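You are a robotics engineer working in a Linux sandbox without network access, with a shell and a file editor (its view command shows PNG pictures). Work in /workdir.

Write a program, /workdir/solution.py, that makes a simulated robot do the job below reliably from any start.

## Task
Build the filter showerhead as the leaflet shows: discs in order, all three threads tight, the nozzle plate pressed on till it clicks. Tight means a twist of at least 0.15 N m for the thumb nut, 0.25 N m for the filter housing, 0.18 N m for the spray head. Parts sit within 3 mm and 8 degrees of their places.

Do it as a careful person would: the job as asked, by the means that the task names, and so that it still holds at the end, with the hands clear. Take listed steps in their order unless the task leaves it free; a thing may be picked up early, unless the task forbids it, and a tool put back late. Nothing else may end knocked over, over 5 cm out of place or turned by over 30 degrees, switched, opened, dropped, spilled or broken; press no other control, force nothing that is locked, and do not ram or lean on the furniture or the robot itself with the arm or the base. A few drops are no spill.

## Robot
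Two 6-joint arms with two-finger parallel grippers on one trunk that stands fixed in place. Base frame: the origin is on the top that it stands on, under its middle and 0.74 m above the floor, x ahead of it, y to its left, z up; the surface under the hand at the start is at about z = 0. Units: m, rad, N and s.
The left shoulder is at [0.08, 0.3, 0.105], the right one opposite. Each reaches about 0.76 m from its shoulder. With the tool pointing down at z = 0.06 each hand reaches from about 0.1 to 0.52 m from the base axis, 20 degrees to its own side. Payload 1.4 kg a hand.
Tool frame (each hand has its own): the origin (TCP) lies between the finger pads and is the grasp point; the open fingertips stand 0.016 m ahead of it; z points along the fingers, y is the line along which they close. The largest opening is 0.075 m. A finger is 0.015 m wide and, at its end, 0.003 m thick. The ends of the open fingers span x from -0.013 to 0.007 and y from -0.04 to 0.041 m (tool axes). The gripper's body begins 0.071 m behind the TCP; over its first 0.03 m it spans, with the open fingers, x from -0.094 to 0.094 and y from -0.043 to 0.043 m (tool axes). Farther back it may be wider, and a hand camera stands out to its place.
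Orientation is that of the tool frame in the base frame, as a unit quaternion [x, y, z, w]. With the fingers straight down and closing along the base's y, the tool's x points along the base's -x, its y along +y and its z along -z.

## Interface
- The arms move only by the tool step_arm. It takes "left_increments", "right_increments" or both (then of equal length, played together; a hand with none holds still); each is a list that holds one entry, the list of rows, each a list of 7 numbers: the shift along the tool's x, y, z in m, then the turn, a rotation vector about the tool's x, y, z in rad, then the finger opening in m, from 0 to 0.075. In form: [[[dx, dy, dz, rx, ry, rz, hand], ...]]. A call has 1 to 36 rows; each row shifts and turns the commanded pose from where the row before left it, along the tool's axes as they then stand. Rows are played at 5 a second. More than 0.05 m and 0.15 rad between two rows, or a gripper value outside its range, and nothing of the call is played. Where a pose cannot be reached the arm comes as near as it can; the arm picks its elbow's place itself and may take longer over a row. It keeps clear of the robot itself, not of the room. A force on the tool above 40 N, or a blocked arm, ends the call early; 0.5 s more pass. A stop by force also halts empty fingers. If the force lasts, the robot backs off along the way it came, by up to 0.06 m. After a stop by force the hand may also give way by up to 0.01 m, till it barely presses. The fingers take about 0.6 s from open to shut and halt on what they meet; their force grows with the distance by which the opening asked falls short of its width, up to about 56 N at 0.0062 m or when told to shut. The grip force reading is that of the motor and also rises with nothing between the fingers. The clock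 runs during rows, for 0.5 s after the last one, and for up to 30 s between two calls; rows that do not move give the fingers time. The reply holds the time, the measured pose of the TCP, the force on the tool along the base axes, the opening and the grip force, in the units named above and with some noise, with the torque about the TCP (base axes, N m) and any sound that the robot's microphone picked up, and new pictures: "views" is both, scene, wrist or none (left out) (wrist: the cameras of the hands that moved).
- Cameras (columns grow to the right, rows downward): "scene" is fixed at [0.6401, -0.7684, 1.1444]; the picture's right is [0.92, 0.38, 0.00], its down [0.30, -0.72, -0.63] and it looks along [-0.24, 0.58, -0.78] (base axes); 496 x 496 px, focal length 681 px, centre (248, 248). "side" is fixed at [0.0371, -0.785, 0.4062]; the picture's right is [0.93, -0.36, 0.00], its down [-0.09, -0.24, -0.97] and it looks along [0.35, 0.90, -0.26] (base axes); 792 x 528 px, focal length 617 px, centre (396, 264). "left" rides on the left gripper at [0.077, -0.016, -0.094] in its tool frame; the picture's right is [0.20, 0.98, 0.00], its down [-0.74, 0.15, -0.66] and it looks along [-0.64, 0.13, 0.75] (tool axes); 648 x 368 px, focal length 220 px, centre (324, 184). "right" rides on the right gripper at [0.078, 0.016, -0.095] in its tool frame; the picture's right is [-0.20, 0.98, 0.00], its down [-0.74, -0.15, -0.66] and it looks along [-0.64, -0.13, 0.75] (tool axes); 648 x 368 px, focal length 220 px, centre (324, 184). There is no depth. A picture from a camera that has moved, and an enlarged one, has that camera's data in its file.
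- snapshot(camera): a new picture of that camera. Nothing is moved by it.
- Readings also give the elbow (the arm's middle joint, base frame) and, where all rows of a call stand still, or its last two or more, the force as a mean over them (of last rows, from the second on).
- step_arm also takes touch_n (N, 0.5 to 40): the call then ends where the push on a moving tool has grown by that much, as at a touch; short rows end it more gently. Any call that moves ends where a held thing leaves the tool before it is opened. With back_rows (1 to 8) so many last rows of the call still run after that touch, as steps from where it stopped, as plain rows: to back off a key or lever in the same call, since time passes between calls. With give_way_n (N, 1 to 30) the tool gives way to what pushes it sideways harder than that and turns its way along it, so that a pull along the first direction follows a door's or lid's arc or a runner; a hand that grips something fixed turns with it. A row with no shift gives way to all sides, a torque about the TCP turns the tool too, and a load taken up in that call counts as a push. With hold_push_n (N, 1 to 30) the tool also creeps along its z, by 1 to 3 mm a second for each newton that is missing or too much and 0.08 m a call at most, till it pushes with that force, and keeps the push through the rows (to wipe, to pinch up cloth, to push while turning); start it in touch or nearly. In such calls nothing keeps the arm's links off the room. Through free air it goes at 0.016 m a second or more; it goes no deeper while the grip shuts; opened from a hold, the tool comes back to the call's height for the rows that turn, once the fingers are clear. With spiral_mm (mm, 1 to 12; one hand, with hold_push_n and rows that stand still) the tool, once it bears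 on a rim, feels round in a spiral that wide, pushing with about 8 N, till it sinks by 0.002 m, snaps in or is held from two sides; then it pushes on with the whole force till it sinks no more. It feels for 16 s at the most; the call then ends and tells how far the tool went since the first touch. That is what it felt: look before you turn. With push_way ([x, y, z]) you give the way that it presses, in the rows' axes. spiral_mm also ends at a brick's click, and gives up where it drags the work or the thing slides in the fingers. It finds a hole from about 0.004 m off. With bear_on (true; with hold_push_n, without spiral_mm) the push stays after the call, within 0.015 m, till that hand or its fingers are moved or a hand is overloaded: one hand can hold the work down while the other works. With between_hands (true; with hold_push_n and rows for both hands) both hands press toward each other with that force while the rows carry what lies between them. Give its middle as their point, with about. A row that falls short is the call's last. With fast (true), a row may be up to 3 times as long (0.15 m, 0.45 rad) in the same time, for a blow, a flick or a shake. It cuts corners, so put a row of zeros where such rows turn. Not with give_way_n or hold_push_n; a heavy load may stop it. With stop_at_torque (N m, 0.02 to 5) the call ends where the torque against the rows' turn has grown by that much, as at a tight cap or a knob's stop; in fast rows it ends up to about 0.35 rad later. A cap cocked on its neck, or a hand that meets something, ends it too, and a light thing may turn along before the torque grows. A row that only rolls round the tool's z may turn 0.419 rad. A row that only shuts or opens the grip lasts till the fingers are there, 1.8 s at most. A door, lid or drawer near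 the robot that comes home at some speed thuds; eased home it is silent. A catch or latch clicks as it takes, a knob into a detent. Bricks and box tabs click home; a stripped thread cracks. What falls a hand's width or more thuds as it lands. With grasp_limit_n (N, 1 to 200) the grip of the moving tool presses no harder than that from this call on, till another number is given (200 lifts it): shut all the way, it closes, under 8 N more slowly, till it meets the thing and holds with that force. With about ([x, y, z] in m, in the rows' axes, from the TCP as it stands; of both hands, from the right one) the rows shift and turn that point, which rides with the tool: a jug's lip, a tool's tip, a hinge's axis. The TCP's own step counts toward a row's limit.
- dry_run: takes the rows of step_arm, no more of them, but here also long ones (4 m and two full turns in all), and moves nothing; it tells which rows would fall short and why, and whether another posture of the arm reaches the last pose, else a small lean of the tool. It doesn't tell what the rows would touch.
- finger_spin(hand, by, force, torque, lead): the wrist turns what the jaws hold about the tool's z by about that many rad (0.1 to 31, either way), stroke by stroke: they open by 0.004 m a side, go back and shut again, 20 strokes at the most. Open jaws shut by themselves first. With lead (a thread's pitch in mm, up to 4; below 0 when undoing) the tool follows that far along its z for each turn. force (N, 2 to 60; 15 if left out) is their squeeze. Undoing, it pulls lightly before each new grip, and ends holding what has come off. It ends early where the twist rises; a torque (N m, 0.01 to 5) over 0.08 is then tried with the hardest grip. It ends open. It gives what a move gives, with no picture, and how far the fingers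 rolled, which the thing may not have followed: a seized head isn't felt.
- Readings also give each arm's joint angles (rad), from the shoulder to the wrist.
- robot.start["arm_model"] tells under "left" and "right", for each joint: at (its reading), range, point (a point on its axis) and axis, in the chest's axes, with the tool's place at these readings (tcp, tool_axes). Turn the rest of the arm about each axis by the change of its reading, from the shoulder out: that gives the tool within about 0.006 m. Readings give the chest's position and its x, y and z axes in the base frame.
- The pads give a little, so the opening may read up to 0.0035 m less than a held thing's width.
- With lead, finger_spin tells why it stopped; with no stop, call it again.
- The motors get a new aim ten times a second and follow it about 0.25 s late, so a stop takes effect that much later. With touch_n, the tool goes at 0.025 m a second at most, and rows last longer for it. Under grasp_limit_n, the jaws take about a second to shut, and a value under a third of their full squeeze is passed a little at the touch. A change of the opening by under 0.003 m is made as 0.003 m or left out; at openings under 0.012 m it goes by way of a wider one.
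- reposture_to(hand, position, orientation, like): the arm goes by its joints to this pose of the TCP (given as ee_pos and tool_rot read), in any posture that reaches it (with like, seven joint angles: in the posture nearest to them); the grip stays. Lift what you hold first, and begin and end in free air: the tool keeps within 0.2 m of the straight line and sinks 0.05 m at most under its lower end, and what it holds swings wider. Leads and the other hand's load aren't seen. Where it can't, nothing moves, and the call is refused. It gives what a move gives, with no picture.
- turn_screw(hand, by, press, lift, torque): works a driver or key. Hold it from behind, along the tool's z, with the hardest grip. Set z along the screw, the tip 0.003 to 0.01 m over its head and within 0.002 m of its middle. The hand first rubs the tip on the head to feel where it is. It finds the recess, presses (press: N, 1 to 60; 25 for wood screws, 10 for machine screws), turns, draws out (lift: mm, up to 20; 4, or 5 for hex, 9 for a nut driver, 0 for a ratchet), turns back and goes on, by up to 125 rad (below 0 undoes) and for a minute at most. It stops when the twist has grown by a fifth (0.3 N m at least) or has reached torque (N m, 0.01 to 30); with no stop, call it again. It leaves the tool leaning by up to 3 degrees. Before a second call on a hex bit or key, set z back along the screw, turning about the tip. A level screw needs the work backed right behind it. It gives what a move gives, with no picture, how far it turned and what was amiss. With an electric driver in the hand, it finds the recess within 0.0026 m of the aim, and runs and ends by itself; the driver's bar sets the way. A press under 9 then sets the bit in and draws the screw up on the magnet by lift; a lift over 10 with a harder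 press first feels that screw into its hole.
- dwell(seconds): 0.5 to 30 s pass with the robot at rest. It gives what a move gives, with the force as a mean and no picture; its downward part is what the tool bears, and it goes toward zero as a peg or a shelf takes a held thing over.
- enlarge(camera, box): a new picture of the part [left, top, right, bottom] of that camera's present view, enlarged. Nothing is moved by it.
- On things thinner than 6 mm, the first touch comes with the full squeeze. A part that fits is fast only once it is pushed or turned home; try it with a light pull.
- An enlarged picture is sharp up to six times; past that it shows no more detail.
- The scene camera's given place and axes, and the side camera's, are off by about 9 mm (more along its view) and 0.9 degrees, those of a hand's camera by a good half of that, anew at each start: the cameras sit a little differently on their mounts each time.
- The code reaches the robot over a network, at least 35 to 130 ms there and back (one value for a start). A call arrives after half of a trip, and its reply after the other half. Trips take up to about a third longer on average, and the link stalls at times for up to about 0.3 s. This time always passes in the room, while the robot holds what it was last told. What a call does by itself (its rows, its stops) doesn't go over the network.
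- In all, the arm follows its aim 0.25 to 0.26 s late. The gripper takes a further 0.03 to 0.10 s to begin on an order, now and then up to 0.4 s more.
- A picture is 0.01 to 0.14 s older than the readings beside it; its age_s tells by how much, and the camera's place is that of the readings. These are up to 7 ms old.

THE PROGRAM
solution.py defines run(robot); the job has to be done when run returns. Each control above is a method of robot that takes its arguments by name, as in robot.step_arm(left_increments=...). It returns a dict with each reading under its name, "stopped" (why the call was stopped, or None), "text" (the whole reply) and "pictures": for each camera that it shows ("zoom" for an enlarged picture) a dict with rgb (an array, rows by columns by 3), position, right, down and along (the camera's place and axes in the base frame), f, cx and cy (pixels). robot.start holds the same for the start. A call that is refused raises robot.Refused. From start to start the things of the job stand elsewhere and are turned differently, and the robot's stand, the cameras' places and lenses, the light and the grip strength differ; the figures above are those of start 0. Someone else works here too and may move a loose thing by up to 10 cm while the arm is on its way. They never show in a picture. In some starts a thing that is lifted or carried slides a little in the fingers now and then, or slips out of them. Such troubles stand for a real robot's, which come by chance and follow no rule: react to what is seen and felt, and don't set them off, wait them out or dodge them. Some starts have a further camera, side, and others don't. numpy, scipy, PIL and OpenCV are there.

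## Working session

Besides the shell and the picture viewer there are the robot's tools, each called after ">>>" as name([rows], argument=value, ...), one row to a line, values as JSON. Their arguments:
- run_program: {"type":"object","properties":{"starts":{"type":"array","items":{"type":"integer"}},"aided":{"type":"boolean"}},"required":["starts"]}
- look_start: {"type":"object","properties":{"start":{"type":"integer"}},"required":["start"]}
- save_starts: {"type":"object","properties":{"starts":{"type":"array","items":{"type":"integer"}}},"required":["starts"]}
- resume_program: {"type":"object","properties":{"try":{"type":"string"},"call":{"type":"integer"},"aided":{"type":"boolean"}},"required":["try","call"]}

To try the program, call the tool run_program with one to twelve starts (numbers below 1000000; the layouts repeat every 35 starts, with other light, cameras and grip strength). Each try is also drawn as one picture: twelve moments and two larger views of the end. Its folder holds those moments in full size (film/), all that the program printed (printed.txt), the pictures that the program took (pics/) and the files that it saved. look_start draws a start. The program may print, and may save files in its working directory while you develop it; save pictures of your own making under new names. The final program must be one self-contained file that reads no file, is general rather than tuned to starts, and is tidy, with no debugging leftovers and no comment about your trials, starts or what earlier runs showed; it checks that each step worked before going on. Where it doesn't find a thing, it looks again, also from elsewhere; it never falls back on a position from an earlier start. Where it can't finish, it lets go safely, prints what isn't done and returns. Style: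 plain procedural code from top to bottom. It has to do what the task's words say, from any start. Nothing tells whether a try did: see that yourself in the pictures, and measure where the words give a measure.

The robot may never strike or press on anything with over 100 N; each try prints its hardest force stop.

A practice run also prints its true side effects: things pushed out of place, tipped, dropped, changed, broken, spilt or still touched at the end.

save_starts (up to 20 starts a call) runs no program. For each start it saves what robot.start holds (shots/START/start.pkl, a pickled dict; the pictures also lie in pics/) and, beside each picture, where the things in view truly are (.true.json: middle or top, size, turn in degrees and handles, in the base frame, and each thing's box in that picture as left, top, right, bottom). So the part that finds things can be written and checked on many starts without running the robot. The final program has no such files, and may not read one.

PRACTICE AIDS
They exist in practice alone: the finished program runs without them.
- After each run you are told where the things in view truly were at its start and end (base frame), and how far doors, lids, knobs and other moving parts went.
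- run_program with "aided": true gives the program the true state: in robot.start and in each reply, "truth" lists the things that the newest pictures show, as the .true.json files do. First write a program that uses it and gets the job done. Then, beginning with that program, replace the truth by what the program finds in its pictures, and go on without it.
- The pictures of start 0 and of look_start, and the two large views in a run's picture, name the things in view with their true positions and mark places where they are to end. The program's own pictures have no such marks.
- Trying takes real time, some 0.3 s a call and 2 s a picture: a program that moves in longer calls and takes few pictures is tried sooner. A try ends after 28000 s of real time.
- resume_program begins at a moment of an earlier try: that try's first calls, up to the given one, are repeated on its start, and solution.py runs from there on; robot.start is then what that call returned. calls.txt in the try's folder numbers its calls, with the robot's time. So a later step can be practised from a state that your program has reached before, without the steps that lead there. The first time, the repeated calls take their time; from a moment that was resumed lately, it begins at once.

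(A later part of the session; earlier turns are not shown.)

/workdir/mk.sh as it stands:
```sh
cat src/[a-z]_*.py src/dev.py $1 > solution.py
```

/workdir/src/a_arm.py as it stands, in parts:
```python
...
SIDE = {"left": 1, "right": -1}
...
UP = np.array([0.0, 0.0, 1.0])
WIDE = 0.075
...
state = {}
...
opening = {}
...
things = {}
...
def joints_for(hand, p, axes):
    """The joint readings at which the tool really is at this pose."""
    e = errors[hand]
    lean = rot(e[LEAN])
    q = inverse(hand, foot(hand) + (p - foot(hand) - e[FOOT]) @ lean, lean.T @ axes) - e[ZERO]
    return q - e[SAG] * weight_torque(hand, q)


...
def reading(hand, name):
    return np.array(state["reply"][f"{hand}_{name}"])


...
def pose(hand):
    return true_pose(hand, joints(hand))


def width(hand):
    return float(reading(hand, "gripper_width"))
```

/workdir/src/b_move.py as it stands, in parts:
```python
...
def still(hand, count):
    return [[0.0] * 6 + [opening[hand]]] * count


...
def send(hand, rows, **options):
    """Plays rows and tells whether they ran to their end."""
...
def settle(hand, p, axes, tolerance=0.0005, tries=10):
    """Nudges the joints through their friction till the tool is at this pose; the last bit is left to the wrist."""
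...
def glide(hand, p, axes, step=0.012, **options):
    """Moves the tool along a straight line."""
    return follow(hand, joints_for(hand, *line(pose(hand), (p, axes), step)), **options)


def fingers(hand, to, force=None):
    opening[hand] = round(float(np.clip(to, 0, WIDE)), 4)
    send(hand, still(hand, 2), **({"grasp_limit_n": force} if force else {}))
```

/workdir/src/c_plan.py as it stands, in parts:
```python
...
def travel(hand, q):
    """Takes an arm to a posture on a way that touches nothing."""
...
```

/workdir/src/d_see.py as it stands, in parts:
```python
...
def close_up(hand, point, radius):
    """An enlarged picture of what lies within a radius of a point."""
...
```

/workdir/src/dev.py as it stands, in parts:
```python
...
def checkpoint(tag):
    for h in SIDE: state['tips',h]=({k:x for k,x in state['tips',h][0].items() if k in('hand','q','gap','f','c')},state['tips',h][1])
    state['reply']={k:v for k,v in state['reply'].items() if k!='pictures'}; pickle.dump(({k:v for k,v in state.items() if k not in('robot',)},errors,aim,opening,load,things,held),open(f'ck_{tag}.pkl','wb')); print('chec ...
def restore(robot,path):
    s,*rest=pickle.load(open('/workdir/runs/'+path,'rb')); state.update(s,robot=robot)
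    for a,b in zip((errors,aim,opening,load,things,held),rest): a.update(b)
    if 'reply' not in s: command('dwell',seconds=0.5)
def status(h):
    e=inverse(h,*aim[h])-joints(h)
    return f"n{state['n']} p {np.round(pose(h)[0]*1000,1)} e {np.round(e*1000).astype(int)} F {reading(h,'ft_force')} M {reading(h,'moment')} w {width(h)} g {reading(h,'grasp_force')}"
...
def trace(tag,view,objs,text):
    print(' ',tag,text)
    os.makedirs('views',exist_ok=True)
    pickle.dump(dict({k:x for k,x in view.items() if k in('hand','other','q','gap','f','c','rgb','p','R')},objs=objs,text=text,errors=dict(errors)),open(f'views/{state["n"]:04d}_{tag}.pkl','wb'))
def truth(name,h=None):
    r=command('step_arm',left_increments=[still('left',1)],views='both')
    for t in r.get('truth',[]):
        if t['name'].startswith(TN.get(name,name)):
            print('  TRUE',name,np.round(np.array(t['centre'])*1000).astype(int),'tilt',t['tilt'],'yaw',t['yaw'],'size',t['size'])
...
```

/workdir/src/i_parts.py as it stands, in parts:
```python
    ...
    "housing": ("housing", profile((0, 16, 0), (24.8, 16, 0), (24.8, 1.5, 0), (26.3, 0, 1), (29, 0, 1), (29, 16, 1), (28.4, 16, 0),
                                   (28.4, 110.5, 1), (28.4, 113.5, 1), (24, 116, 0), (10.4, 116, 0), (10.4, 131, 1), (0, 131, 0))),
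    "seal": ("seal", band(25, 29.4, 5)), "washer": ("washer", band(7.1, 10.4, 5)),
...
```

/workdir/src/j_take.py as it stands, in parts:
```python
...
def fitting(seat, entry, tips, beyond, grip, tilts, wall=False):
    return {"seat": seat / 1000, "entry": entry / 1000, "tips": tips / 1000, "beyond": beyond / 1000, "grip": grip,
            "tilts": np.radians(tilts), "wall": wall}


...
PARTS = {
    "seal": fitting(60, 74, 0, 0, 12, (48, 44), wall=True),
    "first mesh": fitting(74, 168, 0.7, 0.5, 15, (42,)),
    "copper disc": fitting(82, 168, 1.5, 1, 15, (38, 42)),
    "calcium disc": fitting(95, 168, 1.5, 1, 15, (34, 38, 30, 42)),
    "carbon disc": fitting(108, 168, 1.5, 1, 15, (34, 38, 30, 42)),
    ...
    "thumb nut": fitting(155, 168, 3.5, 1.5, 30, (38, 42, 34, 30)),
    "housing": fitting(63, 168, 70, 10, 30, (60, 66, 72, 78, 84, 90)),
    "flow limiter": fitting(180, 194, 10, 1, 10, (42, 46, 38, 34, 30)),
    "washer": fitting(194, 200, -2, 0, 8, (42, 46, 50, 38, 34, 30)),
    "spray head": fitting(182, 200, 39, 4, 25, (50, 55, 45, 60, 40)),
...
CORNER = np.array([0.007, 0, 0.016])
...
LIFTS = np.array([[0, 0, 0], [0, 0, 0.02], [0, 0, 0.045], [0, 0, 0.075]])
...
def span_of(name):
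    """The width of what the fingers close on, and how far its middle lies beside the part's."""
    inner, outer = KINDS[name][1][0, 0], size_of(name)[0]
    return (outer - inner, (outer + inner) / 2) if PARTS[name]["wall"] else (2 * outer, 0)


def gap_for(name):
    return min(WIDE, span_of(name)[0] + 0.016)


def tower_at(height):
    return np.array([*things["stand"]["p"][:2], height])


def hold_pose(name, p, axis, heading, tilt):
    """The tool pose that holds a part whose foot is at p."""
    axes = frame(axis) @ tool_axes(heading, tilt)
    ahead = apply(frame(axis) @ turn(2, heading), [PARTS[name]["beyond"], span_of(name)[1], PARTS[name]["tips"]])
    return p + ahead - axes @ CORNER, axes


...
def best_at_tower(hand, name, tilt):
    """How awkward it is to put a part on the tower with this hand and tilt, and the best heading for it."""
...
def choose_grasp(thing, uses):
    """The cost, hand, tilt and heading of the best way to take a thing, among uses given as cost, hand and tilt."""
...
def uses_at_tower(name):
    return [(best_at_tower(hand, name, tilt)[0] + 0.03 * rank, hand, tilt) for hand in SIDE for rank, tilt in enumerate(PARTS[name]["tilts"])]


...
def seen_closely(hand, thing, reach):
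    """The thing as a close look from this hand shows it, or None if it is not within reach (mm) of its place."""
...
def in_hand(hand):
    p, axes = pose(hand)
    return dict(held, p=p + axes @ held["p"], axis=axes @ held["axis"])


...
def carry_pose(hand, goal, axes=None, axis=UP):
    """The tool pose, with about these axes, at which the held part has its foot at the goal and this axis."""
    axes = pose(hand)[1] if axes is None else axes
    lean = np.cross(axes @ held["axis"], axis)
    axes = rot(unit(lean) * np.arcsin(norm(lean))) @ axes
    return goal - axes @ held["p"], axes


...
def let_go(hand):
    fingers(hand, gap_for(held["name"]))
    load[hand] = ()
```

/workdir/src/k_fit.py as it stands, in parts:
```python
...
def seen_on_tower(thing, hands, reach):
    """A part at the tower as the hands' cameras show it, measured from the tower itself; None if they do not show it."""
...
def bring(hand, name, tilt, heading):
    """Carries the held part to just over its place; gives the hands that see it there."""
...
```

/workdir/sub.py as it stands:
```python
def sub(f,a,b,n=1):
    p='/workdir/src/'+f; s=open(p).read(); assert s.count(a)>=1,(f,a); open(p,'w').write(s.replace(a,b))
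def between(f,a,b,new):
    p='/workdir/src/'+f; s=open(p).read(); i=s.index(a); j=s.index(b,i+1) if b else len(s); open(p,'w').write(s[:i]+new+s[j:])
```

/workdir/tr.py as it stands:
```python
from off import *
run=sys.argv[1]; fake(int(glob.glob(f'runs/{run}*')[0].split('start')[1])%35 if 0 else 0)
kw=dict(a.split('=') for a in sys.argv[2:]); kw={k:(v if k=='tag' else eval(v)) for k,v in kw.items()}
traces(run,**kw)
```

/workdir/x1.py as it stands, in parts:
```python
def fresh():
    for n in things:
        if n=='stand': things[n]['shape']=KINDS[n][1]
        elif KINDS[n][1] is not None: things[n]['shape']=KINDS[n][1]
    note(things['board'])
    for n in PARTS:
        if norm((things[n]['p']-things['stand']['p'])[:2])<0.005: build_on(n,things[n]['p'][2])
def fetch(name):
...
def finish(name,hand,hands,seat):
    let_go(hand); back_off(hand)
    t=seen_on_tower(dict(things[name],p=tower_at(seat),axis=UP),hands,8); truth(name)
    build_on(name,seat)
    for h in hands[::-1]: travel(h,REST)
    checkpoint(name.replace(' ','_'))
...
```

View /workdir/m.png

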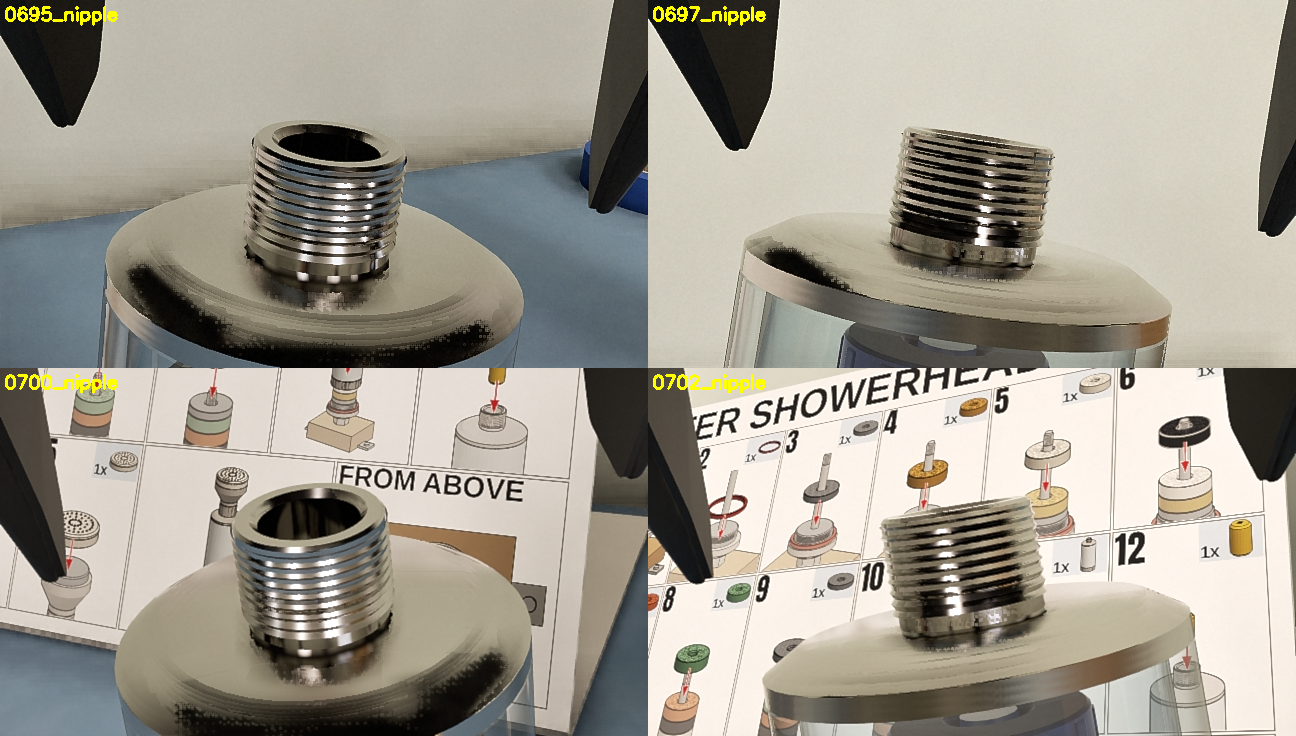

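```bash
cd /workdir
cat > t.py <<'EOF'
from sub import *
sub('i_parts.py','(10.4, 131, 1), (0, 131, 0))),','(10.2, 131, 1),\n                                   (8.4, 131, 0), (7, 129.6, 1), (7, 120, 0), (0, 120, 0))),')
sub('j_take.py','fitting(63, 168, 70','fitting(65.2, 168, 70')
sub('j_take.py','fitting(180, 194, 10, 1, 10,','fitting(182, 196, 11, 1, 10,')
sub('j_take.py','fitting(194, 200, -2, 0, 8,','fitting(196, 202, -1, 0.5, 6,')
EOF
python t.py
cat > e20.py <<'EOF'
def run(robot):
    restore(robot,'035_start0/ck_housing.pkl'); things['housing']['p'][2]=0.0652; fresh()
    name='flow limiter'
    hand,tilt=fetch(name); truth(name)
    hands=bring(hand,name,tilt,best_at_tower(hand,name,tilt)[1])
    for z in (0.195,0.19,0.186):
        glide(hand,*carry_pose(hand,tower_at(z)),0.002,rest=2); print('  down',z,status(hand),np.round((in_hand(hand)['p']-tower_at(0))*1000,1))
    seen_on_tower(in_hand(hand),hands,4); truth(name)
    finish(name,hand,hands,0.182)
    name='washer'
    hand,tilt=fetch(name); truth(name)
    hands=bring(hand,name,tilt,best_at_tower(hand,name,tilt)[1])
    for z in (0.2,0.196,0.194):
        glide(hand,*carry_pose(hand,tower_at(z)),0.002,rest=2); print('  down',z,status(hand),np.round((in_hand(hand)['p']-tower_at(0))*1000,1))
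    seen_on_tower(in_hand(hand),hands,4); truth(name)
    finish(name,hand,hands,0.196)
EOF
sh mk.sh "x1.py e20.py"
```

```text
(no output)
```

>>> resume_program(try="035_start0", call=693, aided=true)

```text
start 0: the program crashed; ended at 1331 s after 65 calls; force stops 0; side effects: none; picture: runs/036_start0/film.png
truly, at the start (base frame, m): housing seal middle [0.332, -0.222, 0.019], turned -85.0 degrees; mesh screen middle [0.548, -0.107, 0.004], turned 136.0 degrees; copper filter disc middle [0.422, 0.104, 0.007], turned -140.0 degrees; calcium filter disc middle [0.309, 0.22, 0.007], turned 124.0 degrees; carbon filter disc middle [0.504, 0.269, 0.007], turned 155.0 degrees; clay filter disc middle [0.542, 0.103, 0.007], turned 165.0 degrees; zeolite filter disc middle [0.411, 0.199, 0.007], turned 30.0 degrees; mesh screen middle [0.247, 0.054, 0.004], turned -2.0 degrees; flow limiter middle [0.33, -0.131, 0.01], turned 85.0 degrees; rubber washer middle [0.34, -0.28, 0.02], turned -90.0 degrees; thumb nut middle [0.33, 0.102, 0.007], turned -65.0 degrees; filter housing middle [0.605, -0.172, 0.029], turned 79.0 degrees; spray head middle [0.299, -0.025, 0.031], turned 76.0 degrees; nozzle plate middle [0.427, -0.155, 0.007], turned -76.0 degrees; leaflet middle [0.715, 0.176, 0.133], turned -90.0 degrees
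truly, at the end (base frame, m): housing seal middle [0.411, -0.051, 0.063], turned -113.0 degrees; mesh screen middle [0.41, -0.049, 0.078], turned 148.0 degrees; copper filter disc middle [0.41, -0.049, 0.088], turned -134.0 degrees; calcium filter disc middle [0.41, -0.049, 0.101], turned 74.0 degrees; carbon filter disc middle [0.41, -0.05, 0.114], turned 107.0 degrees; clay filter disc middle [0.411, -0.05, 0.127], turned 129.0 degrees; zeolite filter disc middle [0.409, -0.05, 0.14], turned 155.0 degrees; mesh screen middle [0.41, -0.05, 0.151], turned -118.0 degrees; flow limiter middle [0.41, -0.05, 0.195], turned 92.0 degrees; rubber washer middle [0.336, -0.278, 0.017], turned -100.0 degrees; thumb nut middle [0.41, -0.05, 0.161], turned -97.0 degrees; filter housing middle [0.41, -0.05, 0.131], turned 141.0 degrees; spray head middle [0.299, -0.025, 0.031], turned 76.0 degrees; nozzle plate middle [0.427, -0.155, 0.007], turned -76.0 degrees
0.4 1.6]
  off [ 0.9 -0.8 -0.1] [ 2.6 -0.7]
  tower right 0.56 0.62 [-2.1 -1.4  0.2] [  1.3   2.4 202.6] [-1.6  1.3]
  tower left 0.44 0.47 [ 0.3 -0.1  0.2] [  0.5   0.7 203. ] [-1.1  0. ]
  off [-0.3  1.6 -0.2] [-2.  1.]
  tower right 0.52 0.63 [-1.8 -1.9  0.1] [  1.5   1.6 202.3] [0.1 0.5]
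  tower left 0.45 0.44 [ 0.2 -0.1  0.2] [  0.3   0.3 202.9] [-0.9  1. ]
  off [-0.1  0.7 -0.4] [-0.2  0.4]
  down 0.195 n723 p [405.2 -53.7 220.7] e [-2 -9  9 -7 -5 10] F [0.6 1.  1.4] M [-0.01  0.03 -0.07] w 0.012 g 14.0 [  0.6  -0.5 194.7]
  down 0.19 n724 p [403.5 -51.8 219.7] e [ -1  -3  14  -8 -10   0] F [-1.1 -0.2  3.8] M [-0.02  0.03  0.  ] w 0.012 g 14.3 [ -0.9   1.7 193.8]
  down 0.186 n725 p [404.7 -53.7 212.6] e [-3 12  5 -3 -4 -3] F [-0.8 -1.7  2.7] M [-0.03  0.01  0.  ] w 0.012 g 14.4 [  0.2  -0.3 186.7]
  tower right 0.56 0.51 [-2.7 -2.1 -0.5] [  3.    1.  187.1] [ 2.9 -0.4]
  tower left 0.43 0.44 [-0.1 -1.1  0. ] [  0.3   0.3 188.2] [0.7 0.2]
  TRUE flow limiter [410 -50 197] tilt 1 yaw 91.0 size [0.013, 0.013, 0.02]
  tower right 0.52 0.65 [-2.5 -2.2 -0. ] [  1.9   0.5 185.2] [1.2 1.8]
  tower left 0.42 0.61 [-0.  -1.1  0. ] [  0.7   0.4 186.3] [ 1.  -0.9]
  TRUE flow limiter [410 -50 195] tilt 0 yaw 92.0 size [0.013, 0.013, 0.02]
checkpoint flow_limiter call 735 t 1296.2
washer right 0.03 [ 42. -54.] n 735 t 1296.2
  look washer 0.66 [ 0.5 -1.6 -0.8] [-0.01  0.01  1.  ]
  look washer 0.71 [-0.4 -0.2  1.2] [-0.01  0.    1.  ]
  grip n745 p [ 333.9 -277.2   33.3] e [ 0 -4  3 -8 -6 -1] F [-0.6  0.1  2.2] M [0.   0.06 0.  ] w 0.0158 g 4.0
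STOP 746 stopped in row 5 (right hand): the held thing left the tool; the commanded pose is now the measured one
 refound 0.8705225067886915 [ 0.3369 -0.2738  0.0091]
shift inf 0.9990602478282326 right [-20. 174.] [ 0.3    -0.36    0.0025] [0. 0. 1.] 0.9485536830000001
  look washer 0.18 [ 2.6 -1.9 -1. ] [-0.15 -0.92  0.37]
shift inf 0.9990602478282326 right [-20. 174.] [ 0.3    -0.36    0.0025] [0. 0. 1.] 0.9344794479999994
  look washer 0.18 [ 3.2  0.1 -1.2] [-0.08 -0.93  0.36]
Traceback (most recent call last):
  File "solution.py", line 1457, in run
    hand,tilt=fetch(name); truth(name)
              ~~~~~^^^^^^
  File "solution.py", line 1392, in fetch
    raise Trouble(name)
<run_path>.Trouble: washer
```

```bash
cd /workdir; cat runs/036_start0/printed.txt | cut -c1-200; python tr.py 036 cols=4 scale=0.55
```

```text
flow limiter right 0.0 [42. 30.] n 693 t 1239.3
  look flow limiter 0.83 [-1.1  0.1  0.2] [0. 0. 1.]
  look flow limiter 0.80 [ 1.  -0.5  0.4] [0. 0. 1.]
  grip n702 p [ 323.4 -133.3   26.6] e [-1  1  5 -2  1  2] F [ 0.2 -0.6  0.4] M [-0.01  0.02  0.01] w 0.012 g 13.3
  TRUE flow limiter [ 328 -132   87] tilt 0 yaw 86.0 size [0.013, 0.013, 0.02]
  tower right 0.50 0.47 [-2.5  0.3  0.2] [  0.7  -0.9 202.9] [ 4. -0.]
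  tower left 0.45 0.46 [ 0.3 -0.1  0.2] [  0.6  -0.4 202.9] [0.4 1.6]
  off [ 0.9 -0.8 -0.1] [ 2.6 -0.7]
  tower right 0.56 0.62 [-2.1 -1.4  0.2] [  1.3   2.4 202.6] [-1.6  1.3]
  tower left 0.44 0.47 [ 0.3 -0.1  0.2] [  0.5   0.7 203. ] [-1.1  0. ]
  off [-0.3  1.6 -0.2] [-2.  1.]
  tower right 0.52 0.63 [-1.8 -1.9  0.1] [  1.5   1.6 202.3] [0.1 0.5]
  tower left 0.45 0.44 [ 0.2 -0.1  0.2] [  0.3   0.3 202.9] [-0.9  1. ]
  off [-0.1  0.7 -0.4] [-0.2  0.4]
  down 0.195 n723 p [405.2 -53.7 220.7] e [-2 -9  9 -7 -5 10] F [0.6 1.  1.4] M [-0.01  0.03 -0.07] w 0.012 g 14.0 [  0.6  -0.5 194.7]
  down 0.19 n724 p [403.5 -51.8 219.7] e [ -1  -3  14  -8 -10   0] F [-1.1 -0.2  3.8] M [-0.02  0.03  0.  ] w 0.012 g 14.3 [ -0.9   1.7 193.8]
  down 0.186 n725 p [404.7 -53.7 212.6] e [-3 12  5 -3 -4 -3] F [-0.8 -1.7  2.7] M [-0.03  0.01  0.  ] w 0.012 g 14.4 [  0.2  -0.3 186.7]
  tower right 0.56 0.51 [-2.7 -2.1 -0.5] [  3.    1.  187.1] [ 2.9 -0.4]
  tower left 0.43 0.44 [-0.1 -1.1  0. ] [  0.3   0.3 188.2] [0.7 0.2]
  TRUE flow limiter [410 -50 197] tilt 1 yaw 91.0 size [0.013, 0.013, 0.02]
  tower right 0.52 0.65 [-2.5 -2.2 -0. ] [  1.9   0.5 185.2] [1.2 1.8]
  tower left 0.42 0.61 [-0.  -1.1  0. ] [  0.7   0.4 186.3] [ 1.  -0.9]
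  TRUE flow limiter [410 -50 195] tilt 0 yaw 92.0 size [0.013, 0.013, 0.02]
checkpoint flow_limiter call 735 t 1296.2
washer right 0.03 [ 42. -54.] n 735 t 1296.2
  look washer 0.66 [ 0.5 -1.6 -0.8] [-0.01  0.01  1.  ]
  look washer 0.71 [-0.4 -0.2  1.2] [-0.01  0.    1.  ]
  grip n745 p [ 333.9 -277.2   33.3] e [ 0 -4  3 -8 -6 -1] F [-0.6  0.1  2.2] M [0.   0.06 0.  ] w 0.0158 g 4.0
STOP 746 stopped in row 5 (right hand): the held thing left the tool; the commanded pose is now the measured one
 refound 0.8705225067886915 [ 0.3369 -0.2738  0.0091]
shift inf 0.9990602478282326 right [-20. 174.] [ 0.3    -0.36    0.0025] [0. 0. 1.] 0.9485536830000001
  look washer 0.18 [ 2.6 -1.9 -1. ] [-0.15 -0.92  0.37]
shift inf 0.9990602478282326 right [-20. 174.] [ 0.3    -0.36    0.0025] [0. 0. 1.] 0.9344794479999994
  look washer 0.18 [ 3.2  0.1 -1.2] [-0.08 -0.93  0.36]
Traceback (most recent call last):
  File "solution.py", line 1457, in run
    hand,tilt=fetch(name); truth(name)
              ~~~~~^^^^^^
  File "solution.py", line 1392, in fetch
    raise Trouble(name)
<run_path>.Trouble: washer
16
```

View /workdir/m.png

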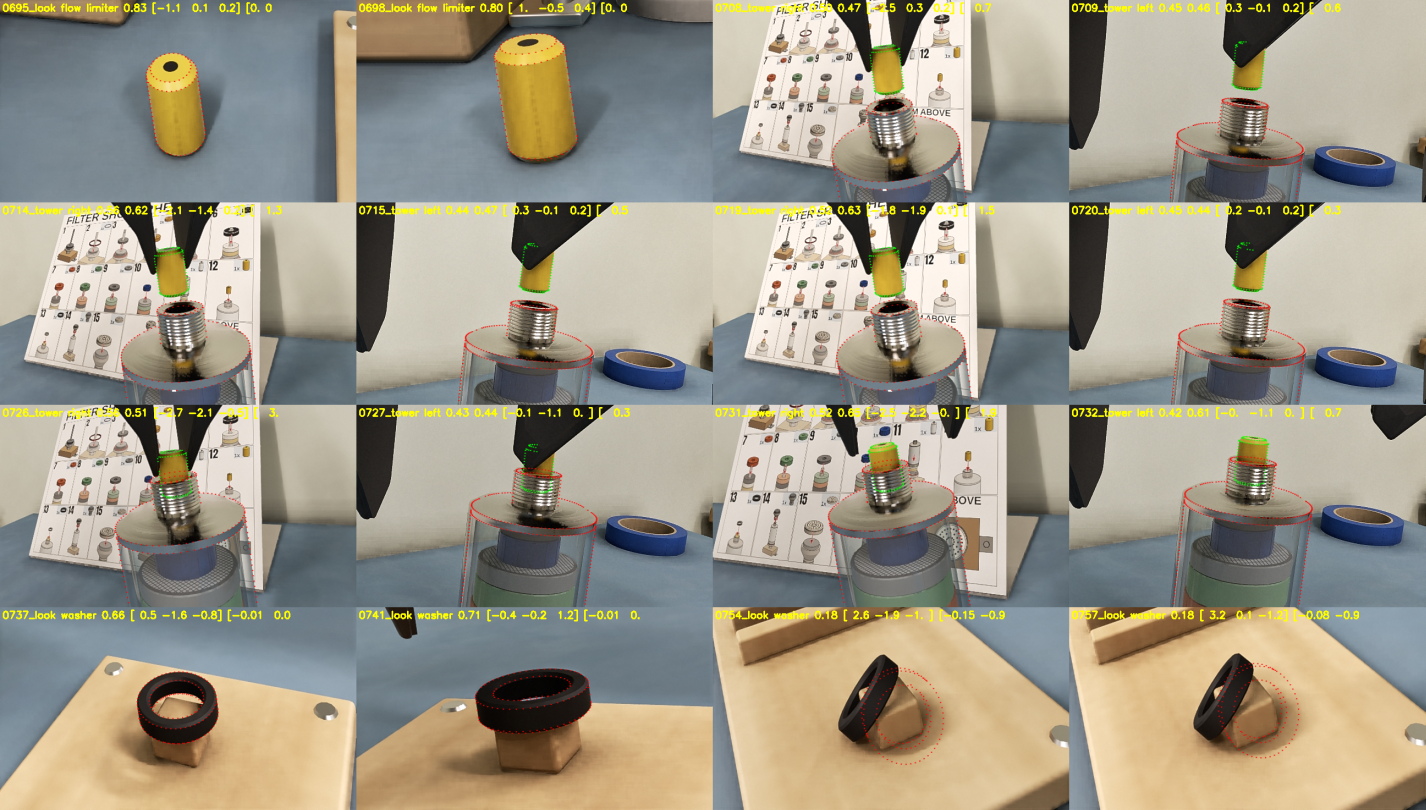

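```bash
cd /workdir
sed -i 's/fitting(182, 196, 11, 1, 10,/fitting(185, 196, 11.5, 1, 10,/; s/fitting(196, 202, -1, 0.5, 6,/fitting(196.2, 205, 0.7, 0.5, 6,/' src/j_take.py
cat > e21.py <<'EOF'
def pics(tag,p):
    for h in SIDE: trace('pic',close_up(h,p,0.018),[],tag+f' w{width("right")} g{reading("right","grasp_force")}')
def run(robot):
    restore(robot,'036_start0/ck_flow_limiter.pkl'); things['flow limiter']['p'][2]=0.185; fresh()
    name='washer'; thing=things[name]
    cost,hand,tilt,heading=choose_grasp(thing,uses_at_tower(name))
    opening[hand]=gap_for(name)
    p, axes = hold_pose(name, thing["p"], thing["axis"], heading, tilt)
    travel(hand, joints_for(hand, p + LIFTS[-1], axes))
    for reach, lift in ((12, 0.018), (5, 0)):
        thing = seen_closely(hand, thing, reach)
        p, axes = hold_pose(name, thing["p"], thing["axis"], heading, tilt)
        glide(hand, p + (lift + 0.002) * UP, axes, 0.01 if lift else 0.004)
        settle(hand, p + lift * UP, axes, 0.001 if lift else 0.0004)
    c=lambda: pose(hand)[0]+pose(hand)[1]@CORNER
    print(thing['p'],c())
    checkpoint('at_washer')
    def pic(tag): trace('pic',close_up(hand,c(),0.018),[],tag+f' w{width("right")} g{reading("right","grasp_force")}')
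    pic('open')
    for w in (0.023,0.02,0.017):
        fingers(hand,w); send(hand,still(hand,2)); pic(str(w))
    glide(hand,p+0.008*UP,axes,0.002,rest=1); pic('up')
    glide(hand,p+0.05*UP,axes,0.01,rest=1); pic('high'); truth(name)
    for w in (0.014,0.011,0.008):
        fingers(hand,w); send(hand,still(hand,2)); pic(str(w))
    truth(name)
EOF
sh mk.sh "x1.py e21.py"
```

```text
(no output)
```

>>> resume_program(try="036_start0", call=735, aided=true)

```text
start 0: the program ran to its end; ended at 1329 s after 34 calls; force stops 0; side effects: none; picture: runs/037_start0/film.png
truly, at the start (base frame, m): housing seal middle [0.332, -0.222, 0.019], turned -85.0 degrees; mesh screen middle [0.548, -0.107, 0.004], turned 136.0 degrees; copper filter disc middle [0.422, 0.104, 0.007], turned -140.0 degrees; calcium filter disc middle [0.309, 0.22, 0.007], turned 124.0 degrees; carbon filter disc middle [0.504, 0.269, 0.007], turned 155.0 degrees; clay filter disc middle [0.542, 0.103, 0.007], turned 165.0 degrees; zeolite filter disc middle [0.411, 0.199, 0.007], turned 30.0 degrees; mesh screen middle [0.247, 0.054, 0.004], turned -2.0 degrees; flow limiter middle [0.33, -0.131, 0.01], turned 85.0 degrees; rubber washer middle [0.34, -0.28, 0.02], turned -90.0 degrees; thumb nut middle [0.33, 0.102, 0.007], turned -65.0 degrees; filter housing middle [0.605, -0.172, 0.029], turned 79.0 degrees; spray head middle [0.299, -0.025, 0.031], turned 76.0 degrees; nozzle plate middle [0.427, -0.155, 0.007], turned -76.0 degrees; leaflet middle [0.715, 0.176, 0.133], turned -90.0 degrees
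truly, at the end (base frame, m): housing seal middle [0.411, -0.051, 0.063], turned -113.0 degrees; mesh screen middle [0.41, -0.049, 0.078], turned 148.0 degrees; copper filter disc middle [0.41, -0.049, 0.088], turned -134.0 degrees; calcium filter disc middle [0.41, -0.049, 0.101], turned 74.0 degrees; carbon filter disc middle [0.41, -0.05, 0.114], turned 107.0 degrees; clay filter disc middle [0.411, -0.05, 0.127], turned 129.0 degrees; zeolite filter disc middle [0.409, -0.05, 0.14], turned 155.0 degrees; mesh screen middle [0.41, -0.05, 0.151], turned -118.0 degrees; flow limiter middle [0.41, -0.05, 0.195], turned 92.0 degrees; rubber washer middle [0.318, -0.26, 0.011], turned 137.0 degrees; thumb nut middle [0.41, -0.05, 0.161], turned -97.0 degrees; filter housing middle [0.41, -0.05, 0.131], turned 141.0 degrees; spray head middle [0.299, -0.025, 0.031], turned 76.0 degrees; nozzle plate middle [0.427, -0.155, 0.007], turned -76.0 degrees
  look washer 0.66 [ 0.5 -1.7 -0.9] [-0.01  0.01  1.  ]
  look washer 0.72 [-0.3  0.3  1. ] [-0. -0.  1.]
[ 0.3367 -0.281   0.0169] [ 0.3367 -0.2817  0.0171]
checkpoint at_washer call 744 t 1308.7
  pic open w0.037 g0.1
  pic 0.023 w0.0239 g0.0
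  pic 0.02 w0.0202 g1.0
  pic 0.017 w0.0153 g1.2
  pic up w0.0153 g0.6
  pic high w0.0153 g1.3
  TRUE washer [ 340 -280   68] tilt 0 yaw -86.0 size [0.021, 0.02, 0.005]
  pic 0.014 w0.015 g0.0
  pic 0.011 w0.0111 g0.0
  pic 0.008 w0.0081 g0.1
  TRUE washer [ 318 -260   11] tilt 0 yaw 137.0 size [0.021, 0.02, 0.005]
```

```bash
cd /workdir; python tr.py 037 tag=pic cols=3 scale=0.7
```

```text
9
```

View /workdir/m.png

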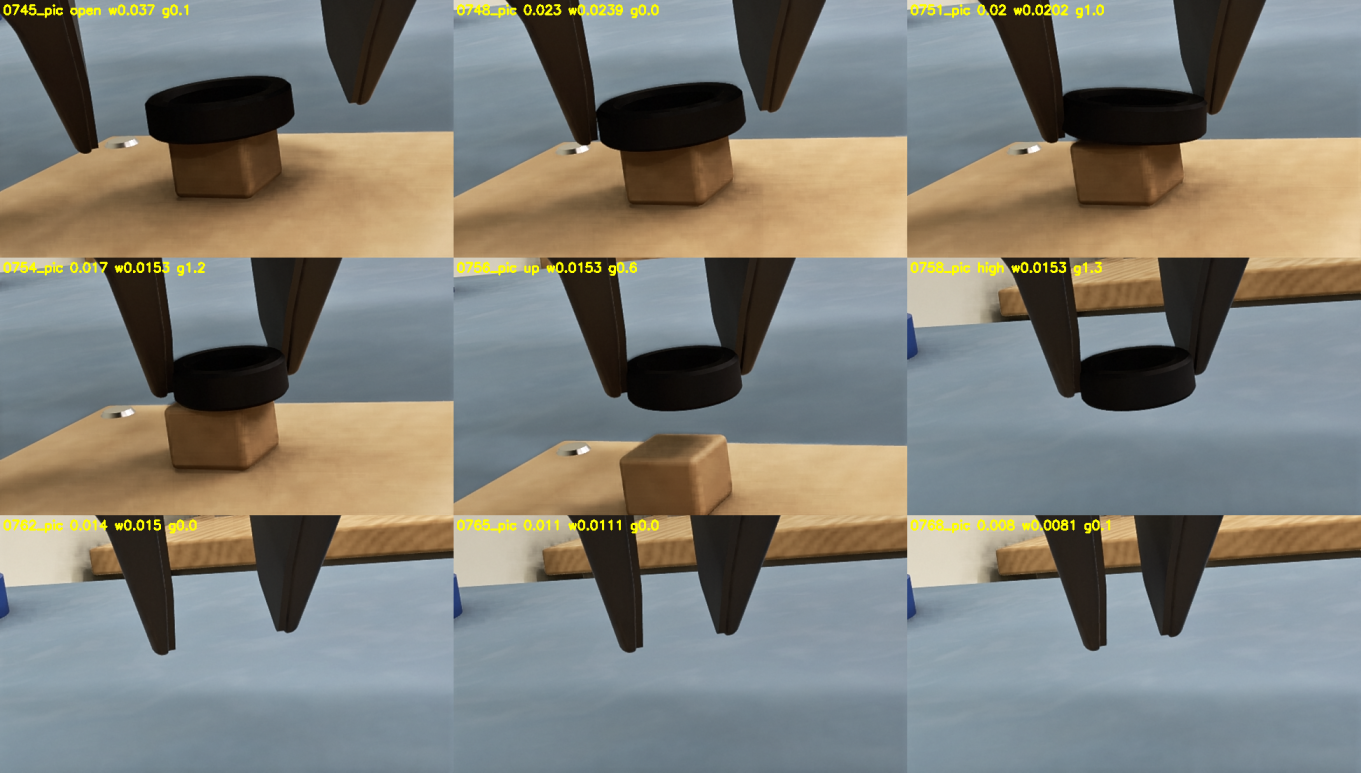

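```bash
cd /workdir
sed -i 's/fitting(196.2, 205, 0.7, 0.5, 6, (42, 46, 50, 38, 34, 30))/fitting(196.2, 205, 2, 0, 12, (42, 46, 50, 38, 34, 30), wall=True)/' src/j_take.py
cat > t.py <<'EOF'
from sub import *
sub('j_take.py','return min(WIDE, span_of(name)[0] + 0.016)','return min(WIDE, span_of(name)[0] + (0.01 if PARTS[name]["wall"] else 0.016))')
EOF
python t.py
cat > e22.py <<'EOF'
def run(robot):
    restore(robot,'036_start0/ck_flow_limiter.pkl'); things['flow limiter']['p'][2]=0.185; fresh()
    name='washer'
    hand,tilt=fetch(name); truth(name)
    c=lambda: pose(hand)[0]+pose(hand)[1]@CORNER
    def pic(tag,hs): 
        for h in hs: trace('pic',close_up(h,in_hand(hand)['p'],0.02),[in_hand(hand)],tag+f' w{width("right")} g{reading("right","grasp_force")}')
    pic('held',[hand])
    hands=bring(hand,name,tilt,best_at_tower(hand,name,tilt)[1]); state['job']=hand,tilt,hands; checkpoint('washer_over')
    settle(hand,*carry_pose(hand,tower_at(0.207)),0.0003); pic('over',hands)
    glide(hand,*carry_pose(hand,tower_at(0.202)),0.001,rest=2); print('  down',status(hand),np.round((in_hand(hand)['p']-tower_at(0))*1000,1)); pic('down',hands); truth(name)
    let_go(hand); pic('let go',hands); truth(name)
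    glide(hand,pose(hand)[0]+0.02*UP,pose(hand)[1])
    finish(name,hand,hands,0.1962)
EOF
sh mk.sh "x1.py e22.py"
```

```text
(no output)
```

>>> resume_program(try="036_start0", call=735, aided=true)

```text
start 0: the program ran to its end; ended at 1373 s after 62 calls; force stops 0; side effects: none; picture: runs/038_start0/film.png
truly, at the start (base frame, m): housing seal middle [0.332, -0.222, 0.019], turned -85.0 degrees; mesh screen middle [0.548, -0.107, 0.004], turned 136.0 degrees; copper filter disc middle [0.422, 0.104, 0.007], turned -140.0 degrees; calcium filter disc middle [0.309, 0.22, 0.007], turned 124.0 degrees; carbon filter disc middle [0.504, 0.269, 0.007], turned 155.0 degrees; clay filter disc middle [0.542, 0.103, 0.007], turned 165.0 degrees; zeolite filter disc middle [0.411, 0.199, 0.007], turned 30.0 degrees; mesh screen middle [0.247, 0.054, 0.004], turned -2.0 degrees; flow limiter middle [0.33, -0.131, 0.01], turned 85.0 degrees; rubber washer middle [0.34, -0.28, 0.02], turned -90.0 degrees; thumb nut middle [0.33, 0.102, 0.007], turned -65.0 degrees; filter housing middle [0.605, -0.172, 0.029], turned 79.0 degrees; spray head middle [0.299, -0.025, 0.031], turned 76.0 degrees; nozzle plate middle [0.427, -0.155, 0.007], turned -76.0 degrees; leaflet middle [0.715, 0.176, 0.133], turned -90.0 degrees
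truly, at the end (base frame, m): housing seal middle [0.411, -0.051, 0.063], turned -113.0 degrees; mesh screen middle [0.41, -0.049, 0.078], turned 148.0 degrees; copper filter disc middle [0.41, -0.049, 0.088], turned -134.0 degrees; calcium filter disc middle [0.41, -0.049, 0.101], turned 74.0 degrees; carbon filter disc middle [0.41, -0.05, 0.114], turned 107.0 degrees; clay filter disc middle [0.411, -0.05, 0.127], turned 129.0 degrees; zeolite filter disc middle [0.409, -0.05, 0.14], turned 155.0 degrees; mesh screen middle [0.41, -0.05, 0.151], turned -118.0 degrees; flow limiter middle [0.411, -0.05, 0.195], turned 93.0 degrees; rubber washer middle [0.411, -0.049, 0.202], turned -5.0 degrees; thumb nut middle [0.41, -0.05, 0.161], turned -97.0 degrees; filter housing middle [0.41, -0.05, 0.131], turned 141.0 degrees; spray head middle [0.299, -0.025, 0.031], turned 76.0 degrees; nozzle plate middle [0.427, -0.155, 0.007], turned -76.0 degrees
washer right 0.03 [ 42. -54.] n 735 t 1296.2
  look washer 0.66 [ 0.5 -2.  -0.2] [-0.01  0.01  1.  ]
  look washer 0.71 [-0.1 -0.2  0.2] [-0.01  0.    1.  ]
  grip n746 p [ 339.2 -274.3   37.5] e [3 2 2 3 5 7] F [-0.2 -0.2 -0.4] M [-0.05 -0.02  0.01] w 0.0013 g 28.2
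  TRUE washer [ 339 -282   91] tilt 5 yaw -89.0 size [0.021, 0.02, 0.005]
  pic held w0.0014 g28.3
  tower right 0.44 0.33 [-2.2  0.3  0.2] [  2.6   1.4 211.9] [ 3.4 -0.2]
  tower left 0.40 0.48 [-0.1  0.7  0.1] [  2.5   1.  212. ] [ 4.5 -4. ]
  off [ 2.3  1.3 -0.1] [ 1.8 -1.1]
  tower right 0.48 0.49 [-2.8 -0.6  0.1] [  3.    0.8 210.3] [ 3.2 -1. ]
  tower left 0.38 0.55 [0.8 0.1 0.1] [ -0.    0.  211.7] [ 3.1 -2.8]
  off [ 0.4 -0.3 -1. ] [ 2.1 -1.6]
  tower right 0.47 0.54 [-2.2 -1.   0.2] [  2.4   1.2 210.5] [1.  0.2]
  tower left 0.38 0.57 [0.8 0.2 0.2] [ -0.3  -0.2 211.6] [ 1.  -0.7]
  off [-0.4  0.  -0.9] [ 0.4 -0. ]
checkpoint washer_over call 770 t 1343.6
  pic over w0.0013 g27.5
  pic over w0.0013 g27.5
  down n782 p [396.6 -44.8 223.9] e [ 5 -5 13 -5  6 -1] F [1.2 0.7 2.1] M [-0.02  0.02  0.02] w 0.0013 g 28.0 [  1.2   0.9 203.4]
  pic down w0.0013 g28.0
  pic down w0.0013 g28.0
  TRUE washer [412 -49 207] tilt 5 yaw 0.0 size [0.021, 0.02, 0.005]
  pic let go w0.0132 g0.0
  pic let go w0.0132 g0.0
  TRUE washer [411 -49 203] tilt 25 yaw -5.0 size [0.021, 0.02, 0.005]
  tower right 0.52 0.48 [-2.3 -0.2  0. ] [  0.1   0.  191.1] [3.1 1.7]
  tower left 0.38 0.56 [ 0.5 -0.4  0.1] [ -0.9   1.8 189.7] [-0. -1.]
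  TRUE washer [411 -49 202] tilt 23 yaw -5.0 size [0.021, 0.02, 0.005]
checkpoint washer call 797 t 1373.4
```

```bash
cd /workdir; cat runs/038_start0/printed.txt | cut -c1-200; python tr.py 038 cols=4 scale=0.55
```

```text
washer right 0.03 [ 42. -54.] n 735 t 1296.2
  look washer 0.66 [ 0.5 -2.  -0.2] [-0.01  0.01  1.  ]
  look washer 0.71 [-0.1 -0.2  0.2] [-0.01  0.    1.  ]
  grip n746 p [ 339.2 -274.3   37.5] e [3 2 2 3 5 7] F [-0.2 -0.2 -0.4] M [-0.05 -0.02  0.01] w 0.0013 g 28.2
  TRUE washer [ 339 -282   91] tilt 5 yaw -89.0 size [0.021, 0.02, 0.005]
  pic held w0.0014 g28.3
  tower right 0.44 0.33 [-2.2  0.3  0.2] [  2.6   1.4 211.9] [ 3.4 -0.2]
  tower left 0.40 0.48 [-0.1  0.7  0.1] [  2.5   1.  212. ] [ 4.5 -4. ]
  off [ 2.3  1.3 -0.1] [ 1.8 -1.1]
  tower right 0.48 0.49 [-2.8 -0.6  0.1] [  3.    0.8 210.3] [ 3.2 -1. ]
  tower left 0.38 0.55 [0.8 0.1 0.1] [ -0.    0.  211.7] [ 3.1 -2.8]
  off [ 0.4 -0.3 -1. ] [ 2.1 -1.6]
  tower right 0.47 0.54 [-2.2 -1.   0.2] [  2.4   1.2 210.5] [1.  0.2]
  tower left 0.38 0.57 [0.8 0.2 0.2] [ -0.3  -0.2 211.6] [ 1.  -0.7]
  off [-0.4  0.  -0.9] [ 0.4 -0. ]
checkpoint washer_over call 770 t 1343.6
  pic over w0.0013 g27.5
  pic over w0.0013 g27.5
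  down n782 p [396.6 -44.8 223.9] e [ 5 -5 13 -5  6 -1] F [1.2 0.7 2.1] M [-0.02  0.02  0.02] w 0.0013 g 28.0 [  1.2   0.9 203.4]
  pic down w0.0013 g28.0
  pic down w0.0013 g28.0
  TRUE washer [412 -49 207] tilt 5 yaw 0.0 size [0.021, 0.02, 0.005]
  pic let go w0.0132 g0.0
  pic let go w0.0132 g0.0
  TRUE washer [411 -49 203] tilt 25 yaw -5.0 size [0.021, 0.02, 0.005]
  tower right 0.52 0.48 [-2.3 -0.2  0. ] [  0.1   0.  191.1] [3.1 1.7]
  tower left 0.38 0.56 [ 0.5 -0.4  0.1] [ -0.9   1.8 189.7] [-0. -1.]
  TRUE washer [411 -49 202] tilt 23 yaw -5.0 size [0.021, 0.02, 0.005]
checkpoint washer call 797 t 1373.4
17
```

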